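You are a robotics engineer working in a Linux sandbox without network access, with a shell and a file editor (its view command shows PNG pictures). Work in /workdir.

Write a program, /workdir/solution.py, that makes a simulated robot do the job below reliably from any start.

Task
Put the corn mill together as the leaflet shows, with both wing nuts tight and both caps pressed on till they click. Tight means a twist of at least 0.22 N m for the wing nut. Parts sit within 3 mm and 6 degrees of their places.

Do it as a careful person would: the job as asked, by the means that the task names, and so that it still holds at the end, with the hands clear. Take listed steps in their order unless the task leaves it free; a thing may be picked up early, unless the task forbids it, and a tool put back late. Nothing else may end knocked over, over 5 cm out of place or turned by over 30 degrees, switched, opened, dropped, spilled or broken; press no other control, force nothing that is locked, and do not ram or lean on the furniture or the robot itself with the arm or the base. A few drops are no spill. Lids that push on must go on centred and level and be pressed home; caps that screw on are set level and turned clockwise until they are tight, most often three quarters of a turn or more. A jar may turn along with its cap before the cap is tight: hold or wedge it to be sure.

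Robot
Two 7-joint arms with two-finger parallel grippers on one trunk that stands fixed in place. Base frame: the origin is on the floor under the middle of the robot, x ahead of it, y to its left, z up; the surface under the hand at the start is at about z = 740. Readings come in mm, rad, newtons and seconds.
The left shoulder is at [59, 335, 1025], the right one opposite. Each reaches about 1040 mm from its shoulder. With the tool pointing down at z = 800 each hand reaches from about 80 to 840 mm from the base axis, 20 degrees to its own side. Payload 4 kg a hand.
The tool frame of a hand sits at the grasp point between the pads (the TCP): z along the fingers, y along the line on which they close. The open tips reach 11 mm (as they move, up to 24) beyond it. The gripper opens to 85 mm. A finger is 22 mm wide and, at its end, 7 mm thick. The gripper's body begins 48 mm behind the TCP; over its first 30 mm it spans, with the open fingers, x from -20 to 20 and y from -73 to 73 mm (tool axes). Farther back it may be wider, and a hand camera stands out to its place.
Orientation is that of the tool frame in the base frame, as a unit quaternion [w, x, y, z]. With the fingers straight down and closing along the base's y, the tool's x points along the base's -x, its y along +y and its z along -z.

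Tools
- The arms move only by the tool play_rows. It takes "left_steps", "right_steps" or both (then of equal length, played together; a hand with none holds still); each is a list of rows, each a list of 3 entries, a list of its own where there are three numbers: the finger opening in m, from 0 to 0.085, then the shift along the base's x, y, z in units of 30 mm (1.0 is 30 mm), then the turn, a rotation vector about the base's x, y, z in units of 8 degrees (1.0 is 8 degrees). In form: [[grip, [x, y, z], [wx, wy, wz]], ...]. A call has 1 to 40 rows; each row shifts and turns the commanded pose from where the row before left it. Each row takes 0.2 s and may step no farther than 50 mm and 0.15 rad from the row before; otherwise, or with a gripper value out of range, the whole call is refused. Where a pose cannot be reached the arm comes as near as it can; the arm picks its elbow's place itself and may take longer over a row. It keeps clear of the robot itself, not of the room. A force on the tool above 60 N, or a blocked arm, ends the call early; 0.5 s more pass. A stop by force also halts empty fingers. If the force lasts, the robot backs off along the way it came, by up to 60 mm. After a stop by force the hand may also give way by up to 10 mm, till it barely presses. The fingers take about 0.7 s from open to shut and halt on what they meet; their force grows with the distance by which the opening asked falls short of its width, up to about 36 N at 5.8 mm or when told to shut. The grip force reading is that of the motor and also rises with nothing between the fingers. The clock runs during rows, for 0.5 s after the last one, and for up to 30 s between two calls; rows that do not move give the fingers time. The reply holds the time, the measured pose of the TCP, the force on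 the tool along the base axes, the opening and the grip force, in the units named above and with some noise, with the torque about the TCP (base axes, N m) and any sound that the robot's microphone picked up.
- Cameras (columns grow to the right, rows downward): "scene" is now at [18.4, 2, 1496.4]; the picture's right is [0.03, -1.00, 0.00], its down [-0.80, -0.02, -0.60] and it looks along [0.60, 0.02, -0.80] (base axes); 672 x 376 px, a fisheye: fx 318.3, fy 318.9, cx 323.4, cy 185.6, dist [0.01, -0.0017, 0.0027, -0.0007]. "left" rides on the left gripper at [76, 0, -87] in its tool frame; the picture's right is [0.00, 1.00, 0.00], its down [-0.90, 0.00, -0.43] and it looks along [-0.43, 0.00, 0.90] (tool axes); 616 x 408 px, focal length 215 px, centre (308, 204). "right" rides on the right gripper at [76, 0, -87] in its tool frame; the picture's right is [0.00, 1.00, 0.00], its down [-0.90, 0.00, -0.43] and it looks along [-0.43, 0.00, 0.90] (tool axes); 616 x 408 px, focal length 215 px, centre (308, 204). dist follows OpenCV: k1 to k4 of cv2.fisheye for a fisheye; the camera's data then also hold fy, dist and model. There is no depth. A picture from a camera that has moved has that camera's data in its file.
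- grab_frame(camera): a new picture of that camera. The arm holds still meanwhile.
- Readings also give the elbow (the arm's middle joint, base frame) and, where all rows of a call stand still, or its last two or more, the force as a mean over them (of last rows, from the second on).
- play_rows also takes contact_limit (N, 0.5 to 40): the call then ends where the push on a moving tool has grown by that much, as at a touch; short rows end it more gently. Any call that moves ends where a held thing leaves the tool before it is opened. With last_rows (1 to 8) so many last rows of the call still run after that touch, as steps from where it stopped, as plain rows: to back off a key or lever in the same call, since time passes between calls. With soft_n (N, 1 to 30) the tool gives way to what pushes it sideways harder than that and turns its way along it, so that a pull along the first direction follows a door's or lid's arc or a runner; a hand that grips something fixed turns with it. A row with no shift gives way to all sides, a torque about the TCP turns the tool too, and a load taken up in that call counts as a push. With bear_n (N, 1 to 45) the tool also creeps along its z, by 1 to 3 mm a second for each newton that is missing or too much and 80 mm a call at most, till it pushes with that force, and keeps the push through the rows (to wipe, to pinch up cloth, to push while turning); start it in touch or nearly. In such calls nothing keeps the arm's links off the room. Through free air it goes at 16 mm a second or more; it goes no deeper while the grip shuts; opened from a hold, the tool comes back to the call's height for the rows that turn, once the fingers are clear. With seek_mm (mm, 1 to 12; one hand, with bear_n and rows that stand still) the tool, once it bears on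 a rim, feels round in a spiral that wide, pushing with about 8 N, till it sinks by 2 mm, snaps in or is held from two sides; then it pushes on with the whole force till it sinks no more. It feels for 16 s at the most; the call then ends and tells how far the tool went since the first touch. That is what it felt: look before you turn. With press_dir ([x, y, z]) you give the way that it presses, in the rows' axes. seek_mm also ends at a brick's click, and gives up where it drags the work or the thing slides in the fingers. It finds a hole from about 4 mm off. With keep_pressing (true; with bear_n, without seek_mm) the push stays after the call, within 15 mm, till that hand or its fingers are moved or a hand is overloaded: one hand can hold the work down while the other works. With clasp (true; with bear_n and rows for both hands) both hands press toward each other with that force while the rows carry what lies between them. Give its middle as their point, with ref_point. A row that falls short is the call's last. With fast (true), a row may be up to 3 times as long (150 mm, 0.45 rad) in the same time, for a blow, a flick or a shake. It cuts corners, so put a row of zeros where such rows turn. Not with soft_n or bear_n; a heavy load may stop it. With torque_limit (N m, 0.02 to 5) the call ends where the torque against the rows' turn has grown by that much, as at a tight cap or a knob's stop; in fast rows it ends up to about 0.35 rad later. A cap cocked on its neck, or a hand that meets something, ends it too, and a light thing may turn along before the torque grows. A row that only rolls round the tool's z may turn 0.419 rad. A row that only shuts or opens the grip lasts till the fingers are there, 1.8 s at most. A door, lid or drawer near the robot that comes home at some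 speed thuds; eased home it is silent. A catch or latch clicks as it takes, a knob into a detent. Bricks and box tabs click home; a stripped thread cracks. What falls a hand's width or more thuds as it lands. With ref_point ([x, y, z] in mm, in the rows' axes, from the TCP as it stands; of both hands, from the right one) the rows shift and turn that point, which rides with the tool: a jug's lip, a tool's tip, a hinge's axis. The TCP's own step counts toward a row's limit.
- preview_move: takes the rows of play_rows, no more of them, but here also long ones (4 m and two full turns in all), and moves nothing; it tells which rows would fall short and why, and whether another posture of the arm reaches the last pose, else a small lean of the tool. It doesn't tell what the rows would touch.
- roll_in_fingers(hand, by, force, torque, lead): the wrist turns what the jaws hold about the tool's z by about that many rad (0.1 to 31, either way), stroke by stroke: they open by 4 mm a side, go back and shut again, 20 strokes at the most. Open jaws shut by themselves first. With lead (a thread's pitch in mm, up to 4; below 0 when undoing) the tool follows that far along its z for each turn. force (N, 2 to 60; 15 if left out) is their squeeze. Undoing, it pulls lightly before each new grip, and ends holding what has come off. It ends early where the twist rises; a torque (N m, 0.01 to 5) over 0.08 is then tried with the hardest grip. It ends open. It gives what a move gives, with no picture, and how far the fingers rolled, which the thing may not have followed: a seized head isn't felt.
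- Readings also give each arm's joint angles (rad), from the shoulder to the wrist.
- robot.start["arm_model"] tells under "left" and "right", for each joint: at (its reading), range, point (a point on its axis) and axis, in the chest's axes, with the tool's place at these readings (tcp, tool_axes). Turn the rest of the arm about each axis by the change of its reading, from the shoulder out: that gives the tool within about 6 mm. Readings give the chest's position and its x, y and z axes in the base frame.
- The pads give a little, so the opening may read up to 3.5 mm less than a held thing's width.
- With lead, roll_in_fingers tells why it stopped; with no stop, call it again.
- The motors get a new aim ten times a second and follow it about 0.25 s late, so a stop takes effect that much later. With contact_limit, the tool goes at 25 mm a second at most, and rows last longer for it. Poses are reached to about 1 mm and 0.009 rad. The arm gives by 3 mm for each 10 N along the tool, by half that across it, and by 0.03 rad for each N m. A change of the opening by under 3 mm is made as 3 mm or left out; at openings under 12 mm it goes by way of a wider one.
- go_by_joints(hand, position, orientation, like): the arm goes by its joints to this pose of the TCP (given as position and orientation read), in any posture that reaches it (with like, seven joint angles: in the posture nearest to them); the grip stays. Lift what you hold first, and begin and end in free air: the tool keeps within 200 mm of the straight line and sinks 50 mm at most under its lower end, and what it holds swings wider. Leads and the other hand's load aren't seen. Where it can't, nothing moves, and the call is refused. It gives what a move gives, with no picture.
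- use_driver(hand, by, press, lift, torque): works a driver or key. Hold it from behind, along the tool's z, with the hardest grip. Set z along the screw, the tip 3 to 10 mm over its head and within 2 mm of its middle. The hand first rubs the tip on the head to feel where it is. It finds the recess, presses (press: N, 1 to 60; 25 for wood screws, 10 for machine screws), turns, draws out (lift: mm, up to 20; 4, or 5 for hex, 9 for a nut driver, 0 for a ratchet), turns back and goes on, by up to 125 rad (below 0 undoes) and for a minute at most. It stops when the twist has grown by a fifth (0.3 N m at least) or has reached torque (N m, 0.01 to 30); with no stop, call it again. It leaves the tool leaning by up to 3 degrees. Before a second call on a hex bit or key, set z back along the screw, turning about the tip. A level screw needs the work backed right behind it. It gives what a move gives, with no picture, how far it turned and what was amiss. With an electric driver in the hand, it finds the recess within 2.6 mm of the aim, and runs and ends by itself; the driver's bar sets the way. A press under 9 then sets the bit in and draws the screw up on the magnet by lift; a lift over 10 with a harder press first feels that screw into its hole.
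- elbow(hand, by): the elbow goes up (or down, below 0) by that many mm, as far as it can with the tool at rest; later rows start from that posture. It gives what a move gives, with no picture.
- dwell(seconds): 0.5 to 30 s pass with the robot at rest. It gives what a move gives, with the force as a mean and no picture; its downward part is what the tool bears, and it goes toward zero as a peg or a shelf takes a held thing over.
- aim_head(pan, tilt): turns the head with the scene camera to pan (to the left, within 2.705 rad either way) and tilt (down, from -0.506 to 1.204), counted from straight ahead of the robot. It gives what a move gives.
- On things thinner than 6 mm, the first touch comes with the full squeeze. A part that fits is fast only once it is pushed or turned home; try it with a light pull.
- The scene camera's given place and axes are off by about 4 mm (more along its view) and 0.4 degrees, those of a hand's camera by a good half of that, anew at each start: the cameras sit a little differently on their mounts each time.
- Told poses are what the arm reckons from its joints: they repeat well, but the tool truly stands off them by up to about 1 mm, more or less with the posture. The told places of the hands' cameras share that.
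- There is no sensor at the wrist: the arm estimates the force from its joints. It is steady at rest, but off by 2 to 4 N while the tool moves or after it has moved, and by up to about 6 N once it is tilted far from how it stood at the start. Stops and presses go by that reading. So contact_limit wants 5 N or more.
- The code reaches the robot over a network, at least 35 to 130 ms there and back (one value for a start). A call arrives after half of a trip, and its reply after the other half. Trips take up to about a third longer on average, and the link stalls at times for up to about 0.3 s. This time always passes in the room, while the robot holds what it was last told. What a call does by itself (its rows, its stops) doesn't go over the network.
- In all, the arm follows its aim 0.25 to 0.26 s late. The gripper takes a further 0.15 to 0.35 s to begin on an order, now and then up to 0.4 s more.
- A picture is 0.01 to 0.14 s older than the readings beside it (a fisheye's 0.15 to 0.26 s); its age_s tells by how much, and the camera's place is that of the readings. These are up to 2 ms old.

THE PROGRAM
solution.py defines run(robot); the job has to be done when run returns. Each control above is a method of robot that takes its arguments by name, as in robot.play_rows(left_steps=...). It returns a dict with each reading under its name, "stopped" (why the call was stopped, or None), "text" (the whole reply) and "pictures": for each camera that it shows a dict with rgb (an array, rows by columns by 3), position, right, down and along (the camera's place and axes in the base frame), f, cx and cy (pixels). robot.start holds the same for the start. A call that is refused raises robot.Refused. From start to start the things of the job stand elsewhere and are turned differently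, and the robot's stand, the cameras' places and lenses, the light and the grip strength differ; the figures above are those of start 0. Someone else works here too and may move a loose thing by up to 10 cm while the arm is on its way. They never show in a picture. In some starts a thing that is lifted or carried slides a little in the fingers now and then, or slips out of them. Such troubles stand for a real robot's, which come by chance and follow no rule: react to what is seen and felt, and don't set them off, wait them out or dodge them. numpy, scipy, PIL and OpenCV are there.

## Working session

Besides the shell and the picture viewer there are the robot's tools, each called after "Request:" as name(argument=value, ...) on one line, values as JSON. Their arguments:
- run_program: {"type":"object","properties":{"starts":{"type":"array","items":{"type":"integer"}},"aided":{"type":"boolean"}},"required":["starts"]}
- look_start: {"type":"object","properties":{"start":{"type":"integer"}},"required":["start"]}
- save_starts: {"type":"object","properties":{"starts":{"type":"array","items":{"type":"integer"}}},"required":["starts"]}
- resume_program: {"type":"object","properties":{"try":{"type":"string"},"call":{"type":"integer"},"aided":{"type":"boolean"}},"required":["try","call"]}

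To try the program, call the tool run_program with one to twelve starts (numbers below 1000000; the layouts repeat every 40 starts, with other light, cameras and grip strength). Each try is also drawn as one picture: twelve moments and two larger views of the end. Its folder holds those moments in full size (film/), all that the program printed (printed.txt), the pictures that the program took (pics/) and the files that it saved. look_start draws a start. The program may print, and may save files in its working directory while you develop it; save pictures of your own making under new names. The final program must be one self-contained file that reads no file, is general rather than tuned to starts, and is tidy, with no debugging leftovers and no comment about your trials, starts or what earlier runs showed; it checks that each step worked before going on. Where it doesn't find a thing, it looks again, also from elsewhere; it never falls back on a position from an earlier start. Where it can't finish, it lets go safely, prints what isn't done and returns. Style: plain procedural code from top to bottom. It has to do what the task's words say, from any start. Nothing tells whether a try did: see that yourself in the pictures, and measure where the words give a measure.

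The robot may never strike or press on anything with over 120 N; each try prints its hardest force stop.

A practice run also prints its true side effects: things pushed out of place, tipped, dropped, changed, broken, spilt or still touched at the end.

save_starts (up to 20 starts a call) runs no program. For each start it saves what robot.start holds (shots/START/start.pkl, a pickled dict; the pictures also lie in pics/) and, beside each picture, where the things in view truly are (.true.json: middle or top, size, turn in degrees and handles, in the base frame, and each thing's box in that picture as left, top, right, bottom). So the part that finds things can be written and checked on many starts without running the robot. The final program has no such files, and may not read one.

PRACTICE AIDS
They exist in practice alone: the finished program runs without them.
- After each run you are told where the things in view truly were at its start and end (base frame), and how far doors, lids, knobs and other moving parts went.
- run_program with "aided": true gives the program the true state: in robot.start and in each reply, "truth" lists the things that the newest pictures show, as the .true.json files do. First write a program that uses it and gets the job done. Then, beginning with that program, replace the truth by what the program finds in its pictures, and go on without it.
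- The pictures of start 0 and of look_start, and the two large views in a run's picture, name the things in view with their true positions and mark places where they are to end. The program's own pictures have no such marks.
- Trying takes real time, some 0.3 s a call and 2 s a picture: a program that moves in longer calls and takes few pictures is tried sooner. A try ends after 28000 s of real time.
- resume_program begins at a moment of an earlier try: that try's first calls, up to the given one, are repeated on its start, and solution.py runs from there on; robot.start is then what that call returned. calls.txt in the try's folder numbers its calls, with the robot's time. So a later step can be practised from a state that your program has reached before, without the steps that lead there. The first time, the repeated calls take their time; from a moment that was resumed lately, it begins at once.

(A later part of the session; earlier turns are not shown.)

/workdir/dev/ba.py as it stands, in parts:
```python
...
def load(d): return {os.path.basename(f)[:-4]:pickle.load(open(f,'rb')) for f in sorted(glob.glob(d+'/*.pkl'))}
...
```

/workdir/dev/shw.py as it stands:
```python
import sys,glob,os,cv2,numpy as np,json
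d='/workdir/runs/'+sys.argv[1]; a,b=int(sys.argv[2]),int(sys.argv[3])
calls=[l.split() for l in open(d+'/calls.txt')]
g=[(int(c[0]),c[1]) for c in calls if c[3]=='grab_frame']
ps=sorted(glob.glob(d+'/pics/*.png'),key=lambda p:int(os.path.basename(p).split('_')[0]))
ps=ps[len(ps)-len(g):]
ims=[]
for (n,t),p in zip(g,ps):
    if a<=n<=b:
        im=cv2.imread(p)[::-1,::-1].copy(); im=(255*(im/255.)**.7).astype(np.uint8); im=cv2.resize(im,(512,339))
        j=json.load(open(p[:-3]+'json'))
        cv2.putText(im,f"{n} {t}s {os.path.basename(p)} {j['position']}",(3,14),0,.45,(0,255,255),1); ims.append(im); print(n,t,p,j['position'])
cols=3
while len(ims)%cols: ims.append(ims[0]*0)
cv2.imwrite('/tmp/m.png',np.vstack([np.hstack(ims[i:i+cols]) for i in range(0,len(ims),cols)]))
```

View /tmp/e0.png

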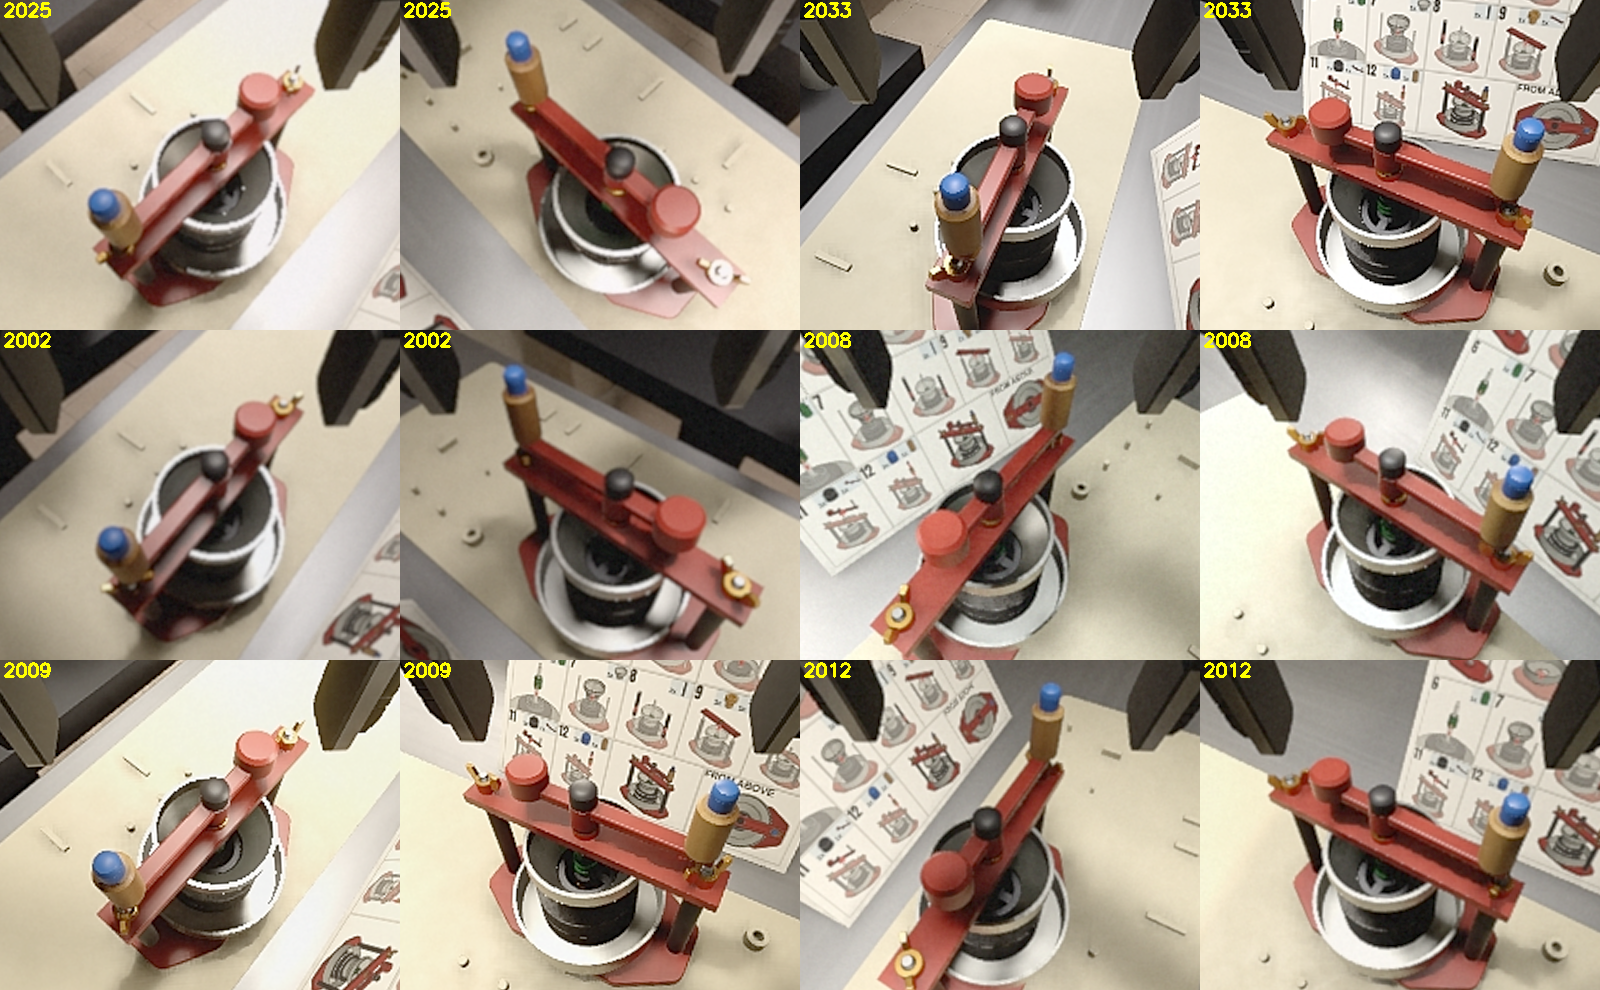

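View /tmp/e1.png

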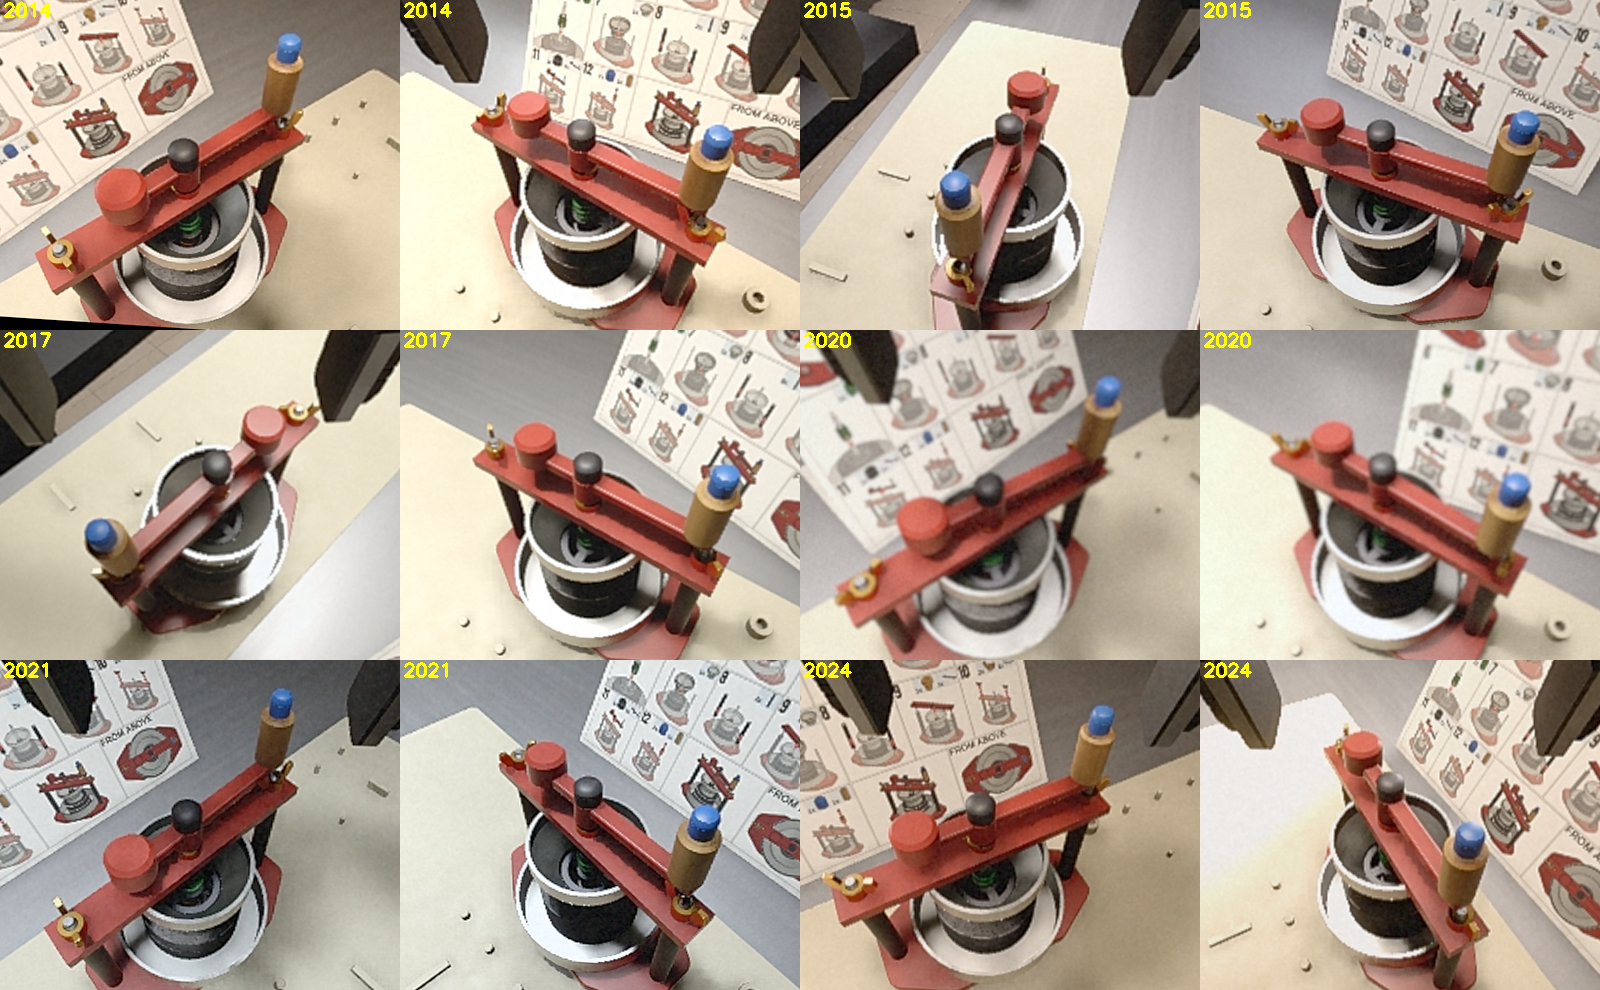

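```bash
cd /workdir/dev; cat src/90_job.py | sed -n 1,200p | grep -v "# DBG"; cat ../runs/055_start2012/printed.txt; tail -110 ../runs/055_start2012/calls.txt | awk '{printf "%s:%s:%s ", $1,$2,substr($4,1,4)}'
```

```text
# ---------------------------------------------------------------- the job

MOST_MISHAPS = 5


def plan_fitting(job, thing, step):
    """The cost and grasp for bringing a part to its seat.

    Most fallen parts have to be laid out first. So has a black cap beside the mat,
    since only on the bright mat does it show plainly how it rests.
    """
    lying, flat = is_lying(thing['pose']), not is_raised(step.kind, thing['pose'])
    dim = step.kind == 'black cap' and thing['pose'][2, 3] < MAT - 4
    if dim or lying and step.kind in (*SMALL, 'crank') or flat and step.kind == 'washer':
        return np.inf, None
    seat, lift = seat_pose(job, step, step.seat), hover_height(job, step) - step.seat
    return plan_turning(job, thing, seat, spins_of(step.kind, step.key), lift)[:2]


def fetch(job, step):
    """Picks up a loose part for the step; tells which and with which hand, or with None if it has fallen home."""
    loose = [thing for thing in things_of(job, step.kind) if not thing['fitted']]
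    for _ in range(14):
        for thing in loose:
            thing['seat'] = seat_pose(job, step, step.seat)
            unseen = all(other['pose'] is None for other in loose)
            if thing['pose'] is None and (unseen or thing['last place'] is not None):
                seek_again(job, thing)
            if has_fallen_home(thing):
                return thing, None
        plans = [(*plan_fitting(job, thing, step), thing) for thing in loose if thing['pose'] is not None]
        _, grasp, thing = cheapest([plan for plan in plans if plan[2]['last place'] is not None] or plans)
        if grasp is None:
            rearrange(job, thing)
        elif pick(job, thing, grasp):
            return thing, grasp.hand
    raise Trouble(f'the {step.kind} could not be picked up')


def put_back(job, hand):
    """Sets the held part down: a small one in the open, else where it was taken from."""
    thing = job['loads'][hand]
    kind, goals = thing['kind'], [thing['taken from']]
    if kind in SMALL and not is_lying(goals[0]):
        goals = [pose(*spot, yaw) for spot in free_spots(job, kind) for yaw in range(0, 360, 30)] or goals
    costs = [seat_cost(job, hand, thing['hold'], goal @ inverse(thing['held']), goal, 40,
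                       surroundings(job, thing, goal[:3, 3], MAT + 1)) for goal in goals]
    set_down(job, hand, goals[np.argmin(costs)] if min(costs) < np.inf else thing['taken from'])


def empty_hands(job):
    for hand in SIDES:
        if job['loads'][hand]:
            put_back(job, hand)


def place_part(job, step):
    """Brings the step's part to its seat."""
    if step.kind == 'pan':
        clear_round_mill(job)
    elif step.kind == CAPS[0]:
        job['sounds'] = []
    elif step.on == 'crank':
        find_crank(job)
    elif on_loose_spindle(job, step):
        find_lean(job)
    thing, hand = fetch(job, step)
    if hand:
        slide_on(job, hand, step)
        leave_on_seat(job, hand, step)
    else:
        count_as_fitted(job, step, thing)
    job['placed'].append(thing)


def check_last_part(job):
    """After a mishap in fastening a part, sees whether it is still on its seat."""
    thing = job['placed'][-1]
    kind, scene = thing['kind'], scene_of(job, thing)
    views = views_of(job, middle_of(kind, thing['pose']), 180)
    bare = [without_known(view, scene) for view in views]
    if views and fit_on_guide(views, bare, kind, shifted(thing['pose'], -8 * UP), scene[2:])[0] < FAIR - 0.1:
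        lose_sight(job['placed'].pop())


def do_step(job):
    """Does the next step, or what is left of it."""
    step = STEPS[job['done']]
    empty_hands(job)
    if len(job['placed']) > job['done'] and step.kind != 'crank':
        check_last_part(job)
    if len(job['placed']) == job['done']:
        place_part(job, step)
    if step.kind == 'wing nut':
        screw_down(job, job['placed'][-1])
    elif step.kind in CAPS:
        snap_on(job, job['placed'][-1])
    if step.kind in ('crank', 'blue cap'):
        swing_crank(job)
    if step.kind == 'blue cap':
        level_crank(job)
    job['done'] += 1


def assemble(job):
    """Goes through the steps, with new tries after a mishap."""
    mishaps = collections.Counter()
    while job['done'] < len(STEPS):
        try:
            do_step(job)
        except Trouble as trouble:
            mishaps[job['done']] += 1
            if mishaps[job['done']] > MOST_MISHAPS:
                raise
            print(f'Trying again: {trouble}.')


def clear_hands(job):
    """Sets down what is still held and takes both hands away from the work."""
    try:
        empty_hands(job)
        for hand in SIDES:
            if job['arms'][hand]['rest'] is not None:
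                park(job, hand)
    except (Trouble, job['robot'].Refused) as trouble:
        print(f'The hands are not clear: {trouble}.')


def run(robot):
    job = new_job(robot)
    try:
        survey(job)
        assemble(job)
        print('The mill is together, both wing nuts are tight and both caps have clicked.')
    except (Trouble, robot.Refused) as trouble:
        print(f"Stopped: {trouble}. Not done: {', '.join(step.kind for step in STEPS[job['done']:])}.")
    clear_hands(job)
Trying again: the blue cap is not on its seat.
The mill is together, both wing nuts are tight and both caps have clicked.
658:1321.0:play 659:1321.1:grab 660:1322.8:play 661:1322.9:grab 662:1327.8:play 663:1327.9:grab 664:1331.7:play 665:1331.8:grab 666:1336.8:play 667:1336.9:grab 668:1342.1:play 669:1342.2:grab 670:1346.3:play 671:1350.3:play 672:1350.4:grab 673:1357.6:play 674:1357.7:grab 675:1363.5:play 676:1363.6:grab 677:1367.2:play 678:1370.8:play 679:1370.9:grab 680:1383.9:play 681:1384.0:grab 682:1385.6:play 683:1385.7:grab 684:1386.8:play 685:1389.1:play 686:1390.5:play 687:1390.6:grab 688:1392.4:play 689:1397.9:play 690:1397.9:grab 691:1401.2:play 692:1402.4:play 693:1403.9:play 694:1410.2:play 695:1414.4:play 696:1414.5:grab 697:1418.7:play 698:1422.1:play 699:1422.2:grab 700:1424.2:play 701:1424.3:grab 702:1425.2:play 703:1427.6:play 704:1428.8:play 705:1428.9:grab 706:1430.7:play 707:1438.6:play 708:1438.7:grab 709:1442.1:play 710:1443.4:play 711:1445.0:play 712:1450.1:play 713:1450.2:grab 714:1451.8:play 715:1451.8:grab 716:1457.6:play 717:1459.2:elbo 718:1462.8:play 719:1464.3:elbo 720:1464.4:grab 721:1466.1:play 722:1466.2:grab 723:1467.1:play 724:1469.5:play 725:1470.7:play 726:1470.7:grab 727:1472.5:play 728:1475.2:play 729:1475.3:grab 730:1476.7:play 731:1476.8:grab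 732:1477.8:play 733:1481.0:play 734:1481.1:grab 735:1482.3:play 736:1483.4:play 737:1483.5:grab 738:1484.4:play 739:1486.0:play 740:1487.4:play 741:1489.8:play 742:1491.6:play 743:1493.4:play 744:1495.1:play 745:1496.9:play 746:1499.3:play 747:1500.9:play 748:1505.8:play 749:1510.4:play 750:1510.5:grab 751:1515.5:play 752:1520.5:play 753:1520.6:grab 754:1523.9:play 755:1525.7:play 756:1528.5:play 757:1530.3:play 758:1532.7:play 759:1534.3:play 760:1538.9:play 761:1543.3:play 762:1543.4:grab 763:1548.4:play 764:1553.4:play 765:1553.5:grab 766:1559.9:play 767:1560.7:play 
```

```bash
cd /workdir/dev; grep -v "# DBG" src/70_fit_on.py
```

```text
# ---------------------------------------------------------------- fitting a part

# on: the part that guides it; x: where along that part; mouth and seat: heights over the
# base's foot at which its foot meets the guide and ends; key: between turns that fit.
Step = collections.namedtuple('Step', 'kind on x mouth seat key')
STEPS = [
    Step('pan', 'base', 0, 24, 16, 0),
    Step('bed stone', 'base', 0, 32, 24, 0),
    Step('bush', 'bed stone', 0, 62, 50, 0),
    Step('spindle', 'bush', 0, 70, 48, 90),
    Step('runner stone', 'spindle', 0, 168, 48, 90),
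    Step('worm', 'spindle', 0, 192, 88, 0),
    Step('hopper', 'runner stone', 0, 86, 72, 0),
    Step('tube', 'base', -POST_X, 165, 16, 0),
    Step('tube', 'base', POST_X, 165, 16, 0),
    Step('bridge', 'spindle', 0, 192, 138, 180),
    Step('bush', 'spindle', 0, 192, 136, 0),
    Step('washer', 'base', -POST_X, 165, 148.5, 0),
    Step('washer', 'base', POST_X, 165, 148.5, 0),
    Step('wing nut', 'base', -POST_X, 165, 157.2, 0),
    Step('wing nut', 'base', POST_X, 165, 157.2, 0),
    Step('crank', 'spindle', 0, 192, 160, 90),
    Step('black cap', 'spindle', 0, 192, 182, 0),
    Step('grip', 'crank', PIN_X, 236, 182, 0),
    Step('blue cap', 'crank', PIN_X, 236, 226, 0),
]
# From this far over its seat a part has nothing left to catch on.
FREE_RUNS = {'spindle': 12, 'runner stone': 6.5, 'tube': 14}


def fitted_things(job, *kinds):
    return [thing for thing in job['things'] if thing['fitted'] and thing['kind'] in kinds]


def guide_of(job, step):
    return min(fitted_things(job, step.on), key=lambda thing: thing['pose'][2, 3])


def on_loose_spindle(job, step):
    """Till its upper bush is in, the spindle can lean."""
    return step.on == 'spindle' and len(fitted_things(job, 'bush')) < 2


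def seat_pose(job, step, height):
    """The upright pose on the guide at a height over the base's foot.

    A part meets a leaning spindle at its tip, and then draws it upright.
    """
    guide, base = guide_of(job, step)['pose'] @ pose(step.x), job['base']['pose']
    place = apply(guide, (base[2, 3] + height - guide[2, 3]) * UP)
    if on_loose_spindle(job, step):
        share = np.interp(step.mouth - height, (17, 22), (1, 0))
        place = share * apply(guide, HEIGHTS['spindle'] * UP) + (1 - share) * base[:3, 3]
    turn = wrap(yaw_of(guide) - yaw_of(base), 90) if step.on == 'spindle' and HOLDS[step.kind].swing else 0
    return pose(*place[:2], base[2, 3] + height, yaw_of(base) + turn)


def hover_height(job, step):
    """The height over the base's foot at which the part is clear of all that is under it."""
    mill = [apply(thing['pose'], HULLS[thing['kind']]) for thing in fitted_things(job, *LOOKS)]
    seat = seat_pose(job, step, step.mouth)
    cloud = apply(inverse(seat), np.vstack(mill))
    cloud = cloud[(cloud[:, 2] > 0) & (length(cloud[:, :2]) < RADII[step.kind] + 6)]
    under = [point[2] for point in cloud if depth_within(point, step.kind, np.eye(4)) > -6]
    return step.mouth + max(under, default=0) + 20


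def carry_along(things, before, after):
    for thing in things:
        thing['pose'] = after @ inverse(before) @ thing['pose']


def measure_group(job, things, views, slack, followers=()):
    """Fits things that move as one, the first of them setting the axes, and moves followers along."""
    (kind, frame), *riders = [(thing['kind'], thing['pose']) for thing in things]
    fitted = refine(views, kind, frame, slack, known_things(job, *things), frame, riders=riders)
    carry_along(followers or things, frame, fitted)


def measure_base(job, views):
    measure_group(job, fitted_things(job, 'base', 'bridge'), views, [1, 1, 0, 0, 0, 0.3], fitted_things(job, *LOOKS))


def best_lean(views, upright, pivot, others, line):
    """The pose of a spindle that leans about a height on it, by the slopes out of line that fit best."""
    slopes, scores = np.array(list(itertools.product(line, line, [0]))), 0
    for view in views:
        edges = visible_edges(view, 'spindle', upright, others)
        scores += edge_scores(view, edges, upright, slopes[:, None] * (edges[:, 2:3] - pivot), 0.8)
    return turned(upright, np.degrees(np.cross(UP, slopes[scores.argmax()])), apply(upright, pivot * UP))


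def find_lean(job):
    """Looks at the loose spindle with an empty hand, and measures how it leans in its lower bush."""
    spindle = things_of(job, 'spindle')[0]
    views = look_round(job, apply(spindle['pose'], 115 * UP), 230)
    measure_base(job, views)
    upright = pose(*job['base']['pose'][:2, 3], spindle['pose'][2, 3], yaw_of(spindle['pose']))
    spindle['pose'] = best_lean(views, upright, 10, known_things(job, spindle), np.arange(-0.25, 0.25, 0.004))


def crank_group(job):
    return fitted_things(job, 'crank', 'grip', 'blue cap')


def measure_crank(job, views, droop=0.5):
    measure_group(job, crank_group(job), views, [0.5, 0.5, 0.3, 0.7, droop, 1.5])


def find_crank(job):
    """Looks at the crank with an empty hand, and measures how it is turned and how it droops."""
    group = crank_group(job)
    views = look_round(job, apply(group[0]['pose'], [26, 0, 25]), 260)
    measure_base(job, views)
    frame = group[0]['pose']
    level = pose(*job['base']['pose'][:2, 3], frame[2, 3], yaw_of(frame))
    carry_along(group, frame, search(views, 'crank', level, 0, 1, range(-60, 61, 2), known_things(job, *group)))
    for droop in (0.5, 3):
        measure_crank(job, views, droop)


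def measure_mill(job, step, views):
    """Measures the mill, then the part of it that guides the next one."""
    guide = guide_of(job, step)
    measure_base(job, views)
    if step.on == 'crank':
        measure_crank(job, views)
    elif step.on == 'spindle':
        if not on_loose_spindle(job, step):
            measure_group(job, [guide], views, [0.1, 0.1, 0, 0.3, 0.3, 3])
    elif step.on != 'base':
        measure_group(job, [guide], views, [0.7, 0.7, 0, 0, 0, 0])
    elif step.x:
        post = guide['pose'] @ pose(step.x)
        frame = refine(views, 'post', post, [0.5, 0.5, 0, 0, 0, 0], known_things(job, guide), reaches=(2, 1.5, 1.5))
        carry_along(fitted_things(job, *LOOKS), post, frame)


def mill_has_moved(job, hand, views):
    """If the views do not show the base in its place, looks for it from higher up."""
    frame, others = job['base']['pose'], known_things(job, job['base'])
    if match(views, 'base', refine_resting(views, 'base', frame, others, 1), others) > 0.2:
        return False
    views = [view for yaws in ((180, 150, 210), (90, 60, 30)) for view in look_at(job, hand, frame[:3, 3], 520, yaws)]
    if not views:
        return True
    found = search(views, 'base', frame, 120, 4, range(-40, 41, 2), blur=1.6)
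    found = refine_resting(views, 'base', found, [])
    if match(views, 'base', found) > match(views, 'base', frame) + 0.1:
        carry_along(fitted_things(job, *LOOKS), frame, found)
    return True


def hanging_pose(views, frame, others):
    """The pose of a spindle that has slid from frame till only its tip is in the fingers."""
    line, tip = np.arange(-0.15, 0.15, 0.01), HEIGHTS['spindle'] - 4
    variants = [best_lean(views, shifted(frame, -slide * UP), tip, others, line) for slide in range(20, 28, 2)]
    return max(variants, key=lambda variant: match(views, 'spindle', variant, others))


def follow_load(job, hand, view, floor=TABLE):
    """Checks that the part is still in the fingers, and if it has slid (down to floor at most) or tipped."""
    thing, tool = job['loads'][hand], view['tool']
    if not is_holding(job, hand, thing['hold']):
        lose_load(job, hand)
    kind, frame, views, others = thing['kind'], tool @ thing['held'], [dict(view, load=[])], known_things(job)
    by_top = kind in SLENDER and not thing['hold'].along
    most = np.clip(lowest(kind, frame) - floor + 1.5, 1, 19 if by_top else 16)
    stayed, slid = (search(views, kind, frame, 0, 1, others=others, lifts=lifts, blur=0.5)
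                    for lifts in (np.arange(-1, 1.1, 0.5), np.arange(6, -most, -0.5)))
    if by_top and gap_now(job, hand) < 6.4 and thing['slid'] < 19.5:
        slid = hanging_pose(views, shifted(frame, thing['slid'] * UP), others)
    if match(views, kind, slid, others) > match(views, kind, stayed, others) + (0.06 if by_top else 0.17):
        thing['slid'] = max(thing['slid'] + frame[2, 3] - slid[2, 3], 0.0)
        frame = slid
    if RADII[kind] > 45 or kind in SLENDER and thing['hold'].along:
        slack, pads = [2, 0.2, 1, 3, 3, 2 * bool(LOOKS[kind].period)], pose(*apply(tool, [0, 0, 18]), yaw_of(tool))
        tipped = refine(views, kind, frame, slack, others, pads, (8, 7, 6, 5, 4, 3, 3, 2, 2))
        if match(views, kind, tipped, others) > match(views, kind, frame, others) + 0.1:
            frame = tipped
    thing['pose'], thing['held'] = frame, inverse(tool) @ frame


def load_pose(job, hand):
    return tool_now(job, hand) @ job['loads'][hand]['held']


def load_height(job, hand):
    return load_pose(job, hand)[2, 3] - job['base']['pose'][2, 3]


def tool_for(job, hand, step, spin, height):
    """The tool's pose that has the held part on its guide at a height."""
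    return seat_pose(job, step, height) @ pose(yaw=spin) @ inverse(job['loads'][hand]['held'])


def easiest_spin(job, hand, step):
    """The held part's turn against its seat that suits the hand best."""
    thing, seat = job['loads'][hand], seat_pose(job, step, step.seat)
    cloud = surroundings(job, thing, seat[:3, 3], seat[2, 3] + max(thing['hold'].low, 1))
    lift, costs = hover_height(job, step) - step.seat, spins_of(step.kind, step.key or 5)
    for spin in costs:
        tool = tool_for(job, hand, step, spin, step.seat)
        costs[spin] += seat_cost(job, hand, thing['hold'], tool, seat, lift, cloud)
        costs[spin] += abs(wrap(yaw_of(tool) - yaw_of(tool_now(job, hand)))) / 900
    if min(costs.values()) == np.inf:
        thing['misses'].append(yaw_of(thing['taken from'] @ inverse(thing['held'])))
        raise Trouble(f'the {step.kind} sits badly in the fingers')
    return min(costs, key=costs.get)


def bring_over(job, hand, step):
    """Brings the part over its place and measures both; returns its turn against the seat's own."""
    for checked in (False, True):
        spin = easiest_spin(job, hand, step)
        tool, views = tool_for(job, hand, step, spin, hover_height(job, step)), []
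        if step.on == 'crank':
            travel(job, hand, side_look(job, hand, tool, gap_now(job, hand), (75, -75)))
            views.append(photograph(job, hand))
        if not travel(job, hand, tool):
            raise Trouble('the hand did not get over the mill')
        views.append(photograph(job, hand))
        follow_load(job, hand, views[-1])
        if checked or not mill_has_moved(job, hand, views):
            measure_mill(job, step, views)
            return spin


def end_height(step):
    """A washer is let go early, since the finger tips stand out under it."""
    return step.seat + 7 * (step.kind == 'washer')


def is_down(job, hand, step):
    """A part that sinks past its seat has gone down beside its guide."""
    off = length((load_pose(job, hand) - seat_pose(job, step, step.seat))[:2, 3])
    least = step.seat - job['loads'][hand]['slid'] - (3.5 if step.kind == 'blue cap' else 7)
    return least < load_height(job, hand) < end_height(step) + FREE_RUNS.get(step.kind, 3) and off < 4.5


def lower(job, hand, step, spin, keep_aside=0):
    """Lowers the part along its guide till it bears on something, coming back to the guide's axis.

    A washer goes gently, since a hard push on its rim springs it out of the fingers.
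    """
    end = end_height(step)
    pace, push = (0.5, 6) if step.kind == 'washer' else (3, 9)
    least = end - (9 if step.on == 'crank' else 5) - job['loads'][hand]['slid']
    for _ in range(4):
        start = load_height(job, hand)
        aside = (job['aims'][hand] - tool_for(job, hand, step, spin, start))[:3, 3] * [1, 1, 0]
        heights = np.r_[np.arange(start - pace, end + 4, -pace), np.arange(min(start - 1, end + 4), least, -1), least]
        path = [shifted(tool_for(job, hand, step, spin, height), aside * share)
                for height, share in zip(heights, np.linspace(1, keep_aside, len(heights)))]
        stopped = play(job, hand, rows_along([job['aims'][hand], *path], job['grip'][hand]), contact_limit=push)
        if not stopped or not end + 3 < load_height(job, hand) < start - 1.5:
            return


def peck(job, hand, step, spin):
    """Tries places round the aim, lifting between them, so that nothing is dragged along."""
    for angle in range(0, 360, 60):
        if not is_down(job, hand, step):
            rise(job, hand, step.mouth + 4 - load_height(job, hand))
            move(job, hand, shifted(tool_for(job, hand, step, spin, step.mouth + 4), 1.3 * pose(yaw=angle)[:3, 0]))
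            lower(job, hand, step, spin, keep_aside=1)
    return is_down(job, hand, step)


def twist(job, hand, swing):
    """Turns the held part to and fro under a light push till its square drops in."""
    height, start = load_height(job, hand), yaw_of(job['aims'][hand])
    for end in np.repeat([swing, -swing, 0], 2):
        aim, middle = job['aims'][hand], load_pose(job, hand)[:3, 3]
        turn = wrap(start + end - yaw_of(aim))
        if abs(turn) > 2 and load_height(job, hand) > height - 4:
            turns = np.linspace(0, turn, min(int(abs(turn) / 2) + 2, 41))
            path = [turned(aim, part * UP, middle) for part in turns]
            bear(job, hand, 8, rows_along(path, job['grip'][hand]), torque_limit=0.3)
    return wrap(yaw_of(job['aims'][hand]) - start)


def work_down(job, hand, step, spin):
    """Takes the part down its guide, feeling its way where it catches; tells if it got to its seat."""
    move(job, hand, tool_for(job, hand, step, spin, hover_height(job, step) - 14))
    catches, swing = 0, HOLDS[step.kind].swing
    while catches < 2:
        height = load_height(job, hand)
        lower(job, hand, step, spin)
        follow_load(job, hand, photograph(job, hand), job['base']['pose'][2, 3] + step.seat)
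        if step.kind in ('washer', 'blue cap'):
            return peck(job, hand, step, spin)
        if not is_down(job, hand, step) and swing:
            spin += twist(job, hand, min(swing * (1 + 2 * catches), 50))
        if not is_down(job, hand, step):
            bear(job, hand, 10, seek_mm=4)
        if is_down(job, hand, step):
            return True
        catches += load_height(job, hand) > height - 3
    return False


def set_true(job, hand, step):
    """Brings a part that can still shift on its seat back to the mill's axis, and square with the base."""
    frame, base = load_pose(job, hand), job['base']['pose']
    turn = wrap(yaw_of(base) - yaw_of(frame), step.key) if step.key else 0
    shift = (base - frame)[:3, 3] * [1, 1, 0] * (step.kind != 'crank')
    if abs(turn) > 1.5 or length(shift) > 1.5:
        rise(job, hand, 2)
        glide(job, hand, shifted(turned(job['aims'][hand], turn * UP, frame[:3, 3]), shift), 6, contact_limit=15)
        descend(job, hand, shifted(job['aims'][hand], -2 * UP))


def slide_on(job, hand, step):
    """Threads the held part on its guide and takes it down to its seat; a firm guide is tried twice."""
    for _ in range(1 if on_loose_spindle(job, step) else 2):
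        if work_down(job, hand, step, bring_over(job, hand, step)):
            if step.kind in ('runner stone', 'worm', 'hopper', 'crank'):
                set_true(job, hand, step)
            return
        rise(job, hand, hover_height(job, step) - load_height(job, hand), 6)
    raise Trouble(f'the {step.kind} does not go down')


def is_on_seat(job, hand, step, thing):
    """Measures the mill with its new part; if that does not show from above, looks from the sides."""
    over = job['aims'][hand]
    for offsets in ((), (80,), (-80,)):
        if offsets:
            travel(job, hand, side_look(job, hand, over, gap_now(job, hand), offsets))
        views, others = [photograph(job, hand)], known_things(job, thing)
        measure_mill(job, step, views)
        if step.kind != 'bridge':
            lean = 1.0 * (step.kind == 'spindle')
            measure_group(job, [thing], views, [0.7, 0.7, 0, lean, lean, 2 * bool(LOOKS[step.kind].period)])
        frame = search(views, step.kind, thing['pose'], 1, 1, others=others, lifts=range(-2, 3), blur=0.5)
        if likeness(views, step.kind, frame, others) > 0.35:
            return True
    return False


def count_as_fitted(job, step, thing):
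    """Gives a part the pose of its seat; a loose spindle stands as the part on it does."""
    guide = guide_of(job, step)
    frame = pose(*seat_pose(job, step, step.seat)[:3, 3], yaw_of(thing['pose']))
    if step.on == 'crank':
        frame[:3, :3] = guide['pose'][:3, :3]
    if on_loose_spindle(job, step):
        driver = frame if step.kind == 'runner stone' else guide['pose']
        guide['pose'] = pose(*frame[:2, 3], guide['pose'][2, 3], yaw_of(driver))
    thing['pose'], thing['fitted'] = frame, True


def has_fallen_home(thing):
    """If a part that slipped out of the fingers is seen to sit on its seat."""
    if thing['pose'] is None:
        return False
    kind, off = thing['kind'], (thing['pose'] - thing['seat'])[:3, 3]
    aside, high, lean = (2, 2, 2.5) if RADII[kind] > 45 else (3, 5, 12)
    return length(off[:2]) < aside and abs(off[2]) < high and thing['pose'][2, 2] > np.cos(np.radians(lean))


def leave_on_seat(job, hand, step):
    """Lets the part go and sees that it is home."""
    thing = job['loads'][hand]
    count_as_fitted(job, step, thing)
    let_go(job, hand, 25)
    if not is_on_seat(job, hand, step, thing):
        lose_sight(thing)
        raise Trouble(f'the {step.kind} is not on its seat')
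    rise(job, hand, max(hover_height(job, step) - step.seat - 25, 10), 25)
```

```bash
cd /workdir/dev; python3 shw.py 055_start2012 615 675 | wc -l
```

```text
23
```

View /tmp/m.png

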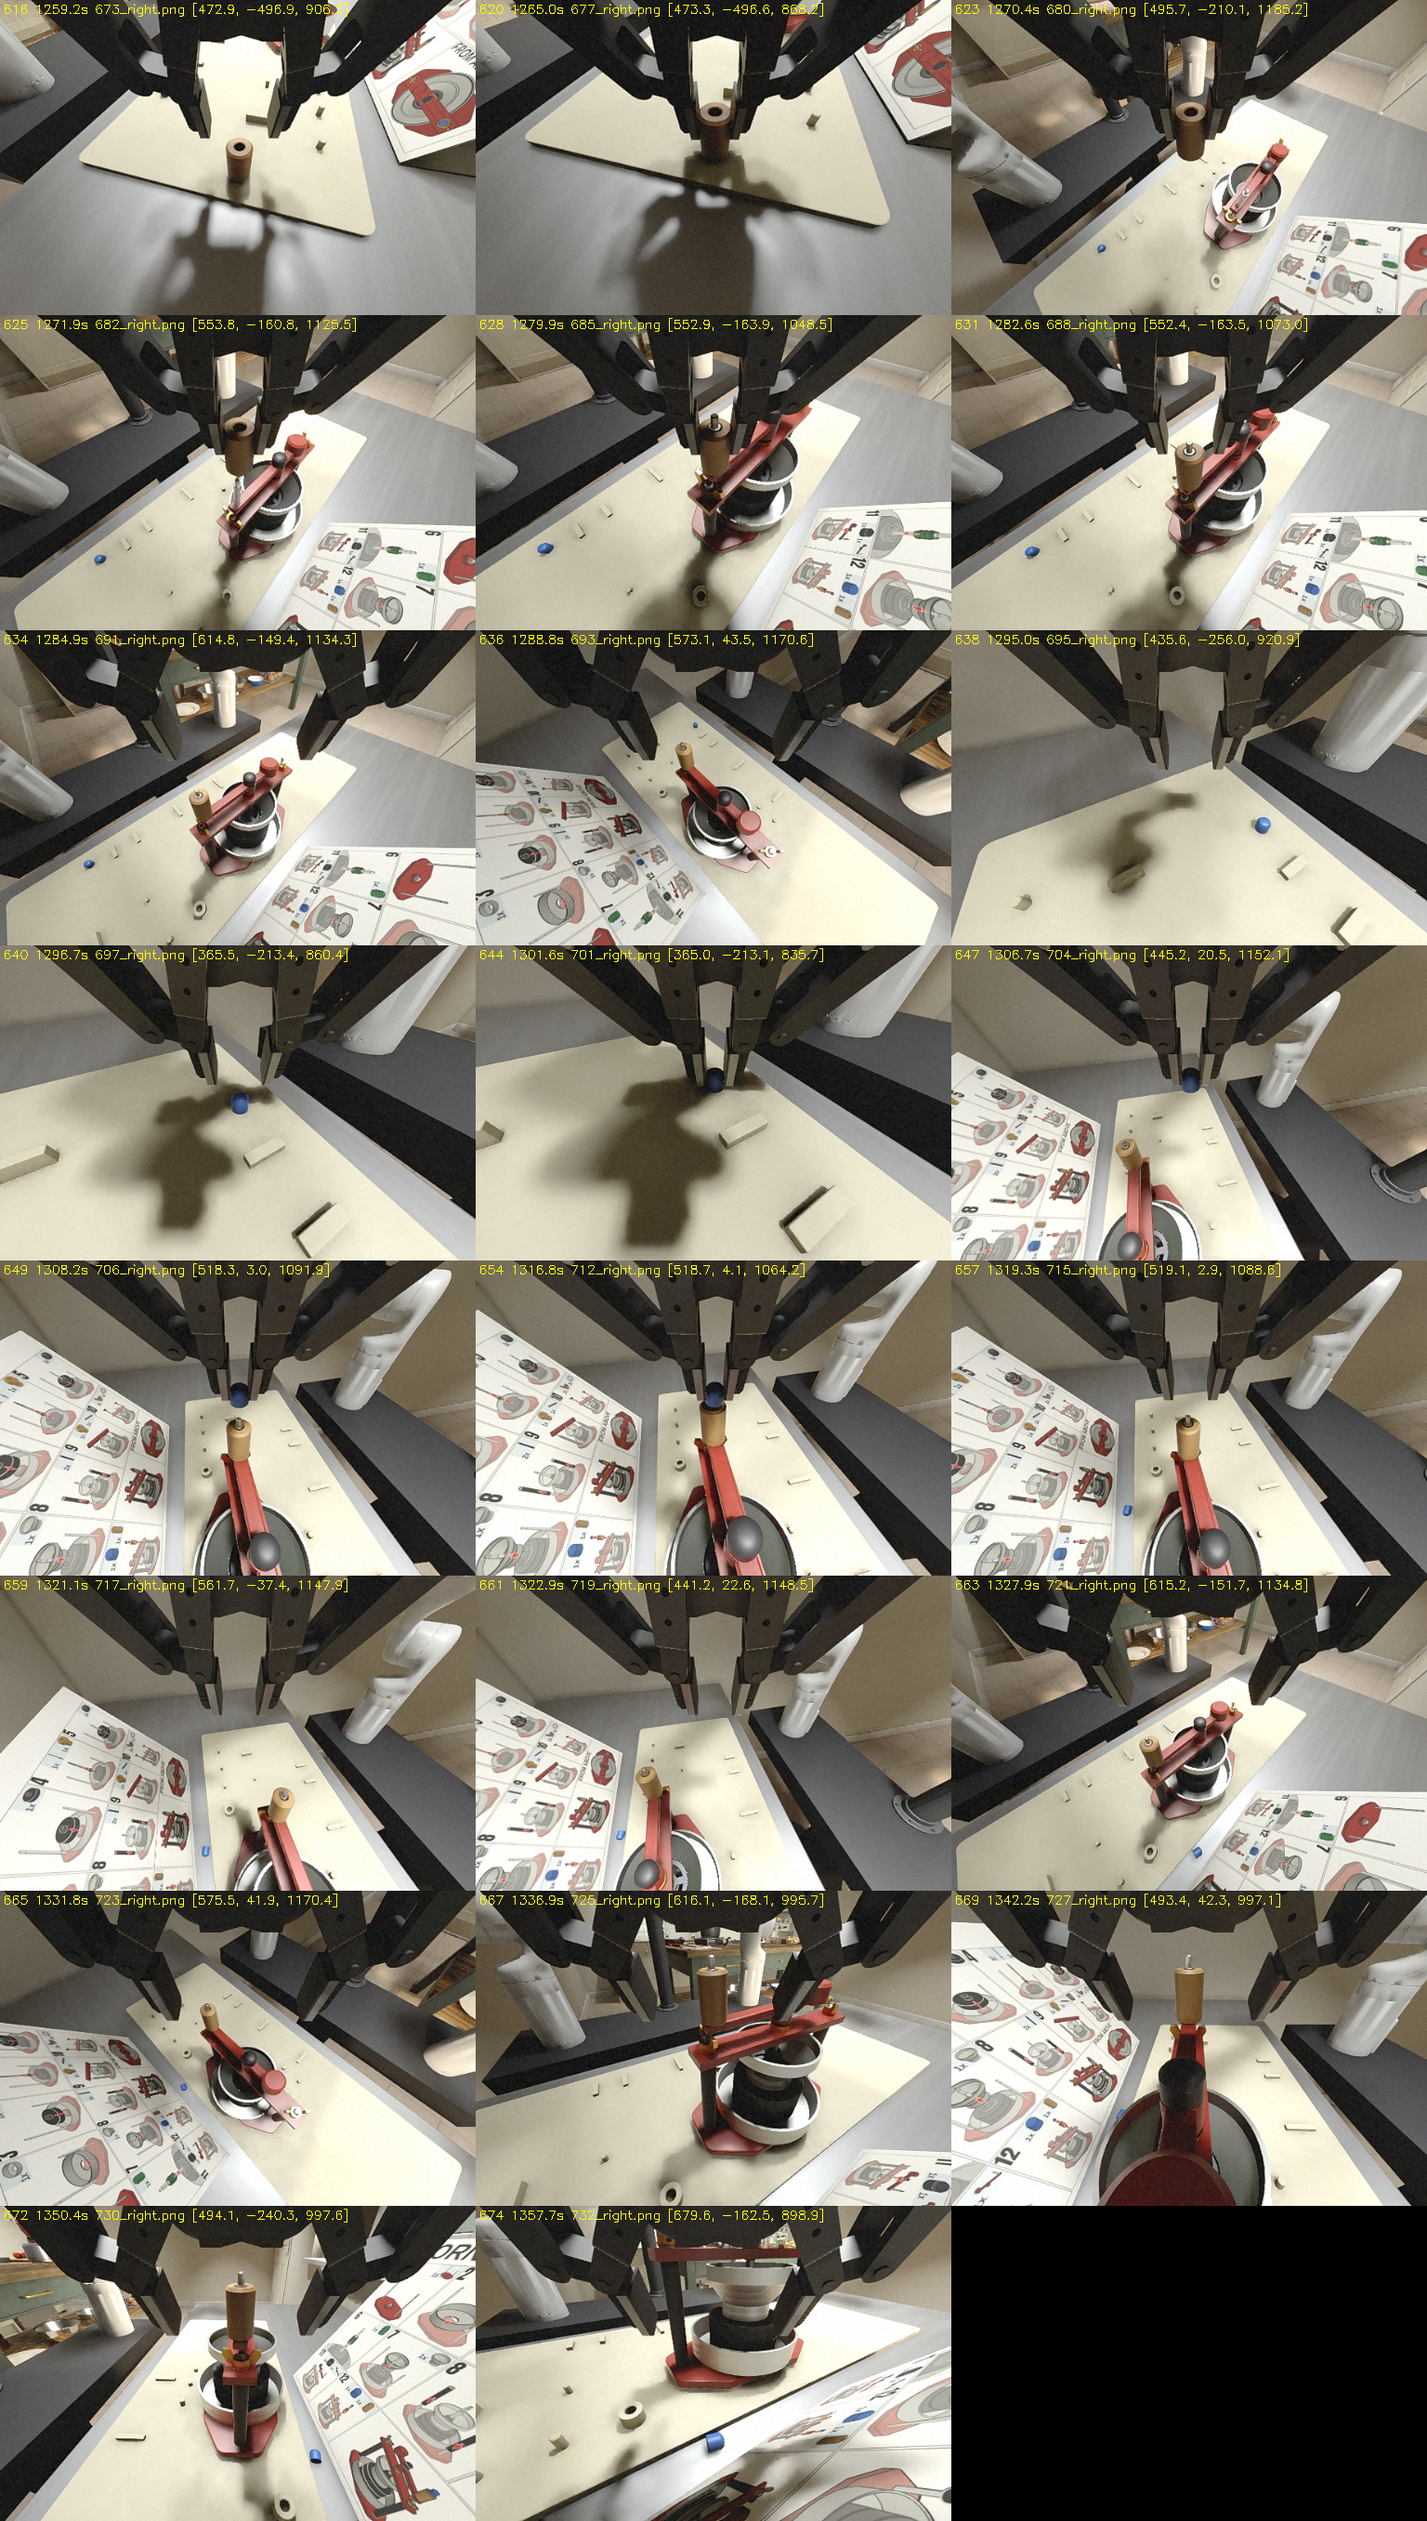

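```bash
cd /workdir/dev; cat > zm.py <<'E'
import sys,glob,os,cv2,numpy as np,json
d='/workdir/runs/'+sys.argv[1]; want=[int(a) for a in sys.argv[2:]]
calls=[l.split() for l in open(d+'/calls.txt')]
g=[(int(c[0]),c[1]) for c in calls if c[3]=='grab_frame']
ps=sorted(glob.glob(d+'/pics/*.png'),key=lambda p:int(os.path.basename(p).split('_')[0]))
ps=ps[len(ps)-len(g):]
ims=[]
for (n,t),p in zip(g,ps):
    if n in want:
        im=cv2.imread(p)[::-1,::-1].copy(); im=(255*(im/255.)**.6).astype(np.uint8)[120:300,258:358]; im=cv2.resize(im,None,fx=4,fy=4,interpolation=cv2.INTER_CUBIC)
        j=json.load(open(p[:-3]+'json'))
        cv2.putText(im,f"{n} {j['position']}",(3,14),0,.55,(0,255,255),1); ims.append(im)
cols=4
while len(ims)%cols: ims.append(ims[0]*0)
cv2.imwrite('/tmp/z.png',np.vstack([np.hstack(ims[i:i+cols]) for i in range(0,len(ims),cols)]))
E
python3 zm.py 055_start2012 647 649 654 657 729 731 734 737; python3 shw.py 055_start2020 640 880 | cut -c1-100; sed -n 645,660p ../runs/055_start2012/calls.txt
```

```text
641 1450.8 /workdir/runs/055_start2020/pics/699_left.png [751.9, 6.5, 1075.3]
644 1471.4 /workdir/runs/055_start2020/pics/702_left.png [751.5, 4.0, 1066.9]
648 1495.9 /workdir/runs/055_start2020/pics/707_left.png [770.0, 49.7, 1217.9]
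650 1497.4 /workdir/runs/055_start2020/pics/709_left.png [735.9, -16.5, 1159.2]
653 1505.6 /workdir/runs/055_start2020/pics/712_left.png [734.5, -16.8, 1074.9]
656 1524.1 /workdir/runs/055_start2020/pics/715_left.png [732.8, -11.1, 1075.0]
659 1543.3 /workdir/runs/055_start2020/pics/718_left.png [732.1, -12.9, 1067.8]
662 1562.1 /workdir/runs/055_start2020/pics/721_left.png [730.8, -14.5, 1068.4]
665 1578.1 /workdir/runs/055_start2020/pics/725_left.png [718.5, -11.0, 1074.8]
669 1604.0 /workdir/runs/055_start2020/pics/729_left.png [563.5, 282.3, 942.2]
674 1613.0 /workdir/runs/055_start2020/pics/734_left.png [585.5, 180.7, 1133.1]
677 1624.1 /workdir/runs/055_start2020/pics/737_left.png [554.0, -6.9, 1132.5]
679 1630.2 /workdir/runs/055_start2020/pics/739_left.png [471.8, 191.9, 999.9]
681 1632.2 /workdir/runs/055_start2020/pics/741_left.png [566.6, 206.3, 940.0]
685 1638.2 /workdir/runs/055_start2020/pics/745_left.png [566.5, 205.6, 901.7]
688 1643.4 /workdir/runs/055_start2020/pics/748_left.png [721.3, 71.3, 1218.0]
690 1645.0 /workdir/runs/055_start2020/pics/750_left.png [692.9, 0.5, 1157.3]
693 1653.2 /workdir/runs/055_start2020/pics/753_left.png [692.1, -1.2, 1080.9]
696 1656.5 /workdir/runs/055_start2020/pics/756_left.png [693.8, 0.6, 1099.4]
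701 1666.3 /workdir/runs/055_start2020/pics/762_left.png [571.8, 184.9, 1132.9]
704 1677.1 /workdir/runs/055_start2020/pics/765_left.png [539.8, -2.3, 1132.4]
707 1689.1 /workdir/runs/055_start2020/pics/768_left.png [569.6, -103.5, 919.5]
709 1690.9 /workdir/runs/055_start2020/pics/770_left.png [487.9, -95.4, 859.6]
713 1695.9 /workdir/runs/055_start2020/pics/774_left.png [488.3, -96.2, 834.2]
716 1701.1 /workdir/runs/055_start2020/pics/777_left.png [558.6, 83.7, 1150.5]
718 1702.7 /workdir/runs/055_start2020/pics/779_left.png [630.6, 106.0, 1089.8]
722 1710.5 /workdir/runs/055_start2020/pics/783_left.png [630.7, 104.5, 1062.6]
733 1728.9 /workdir/runs/055_start2020/pics/794_left.png [631.7, 108.1, 1086.5]
735 1730.6 /workdir/runs/055_start2020/pics/796_left.png [663.4, 146.2, 1147.1]
737 1732.5 /workdir/runs/055_start2020/pics/798_left.png [555.0, 82.7, 1146.3]
739 1734.5 /workdir/runs/055_start2020/pics/800_left.png [574.2, 182.8, 1132.0]
742 1745.3 /workdir/runs/055_start2020/pics/803_left.png [543.3, -5.9, 1131.9]
745 1756.3 /workdir/runs/055_start2020/pics/807_right.png [719.0, 42.1, 1137.8]
747 1761.9 /workdir/runs/055_start2020/pics/809_right.png [539.5, 78.7, 997.4]
749 1764.1 /workdir/runs/055_start2020/pics/811_right.png [520.1, 6.5, 997.0]
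753 1776.4 /workdir/runs/055_start2020/pics/815_left.png [610.3, 156.7, 907.5]
755 1781.4 /workdir/runs/055_start2020/pics/817_left.png [537.7, 27.8, 908.2]
758 1788.8 /workdir/runs/055_start2020/pics/820_left.png [535.7, 198.8, 906.9]
761 1796.6 /workdir/runs/055_start2020/pics/823_left.png [495.8, -16.4, 911.9]
763 1798.3 /workdir/runs/055_start2020/pics/825_left.png [567.3, 3.9, 850.6]
767 1803.1 /workdir/runs/055_start2020/pics/829_left.png [570.9, 4.5, 823.3]
771 1811.5 /workdir/runs/055_start2020/pics/833_left.png [556.5, 257.5, 917.1]
776 1822.3 /workdir/runs/055_start2020/pics/838_left.png [471.9, 183.8, 970.6]
778 1824.0 /workdir/runs/055_start2020/pics/840_left.png [556.7, 175.7, 910.7]
782 1829.0 /workdir/runs/055_start2020/pics/844_left.png [555.7, 176.3, 885.3]
785 1834.2 /workdir/runs/055_start2020/pics/847_left.png [604.3, -43.0, 1201.8]
787 1835.8 /workdir/runs/055_start2020/pics/849_left.png [675.6, -19.1, 1141.9]
790 1841.2 /workdir/runs/055_start2020/pics/852_left.png [670.8, -20.3, 1107.8]
806 1870.6 /workdir/runs/055_start2020/pics/869_left.png [671.5, -17.4, 1131.8]
827 1912.9 /workdir/runs/055_start2020/pics/890_left.png [574.5, 184.0, 1131.9]
830 1923.9 /workdir/runs/055_start2020/pics/893_left.png [542.7, -4.1, 1132.3]
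840 1954.3 /workdir/runs/055_start2020/pics/904_right.png [586.7, -54.2, 1135.7]
846 1969.9 /workdir/runs/055_start2020/pics/910_left.png [585.3, 180.6, 1133.1]
856 1998.3 /workdir/runs/055_start2020/pics/920_left.png [582.2, 180.0, 1133.2]
859 2009.5 /workdir/runs/055_start2020/pics/923_left.png [551.8, -8.1, 1133.0]
868 2031.2 /workdir/runs/055_start2020/pics/932_left.png [583.5, 179.3, 1132.9]
871 2042.3 /workdir/runs/055_start2020/pics/935_left.png [552.2, -7.1, 1132.9]
645 1303.4 s play_rows
646 1306.7 s play_rows
647 1306.7 s grab_frame
648 1308.1 s play_rows
649 1308.2 s grab_frame
650 1309.2 s play_rows
651 1311.8 s play_rows
652 1314.4 s play_rows
653 1316.8 s play_rows
654 1316.8 s grab_frame
655 1318.1 s play_rows
656 1319.2 s play_rows
657 1319.3 s grab_frame
658 1321.0 s play_rows
659 1321.1 s grab_frame
660 1322.8 s play_rows
```

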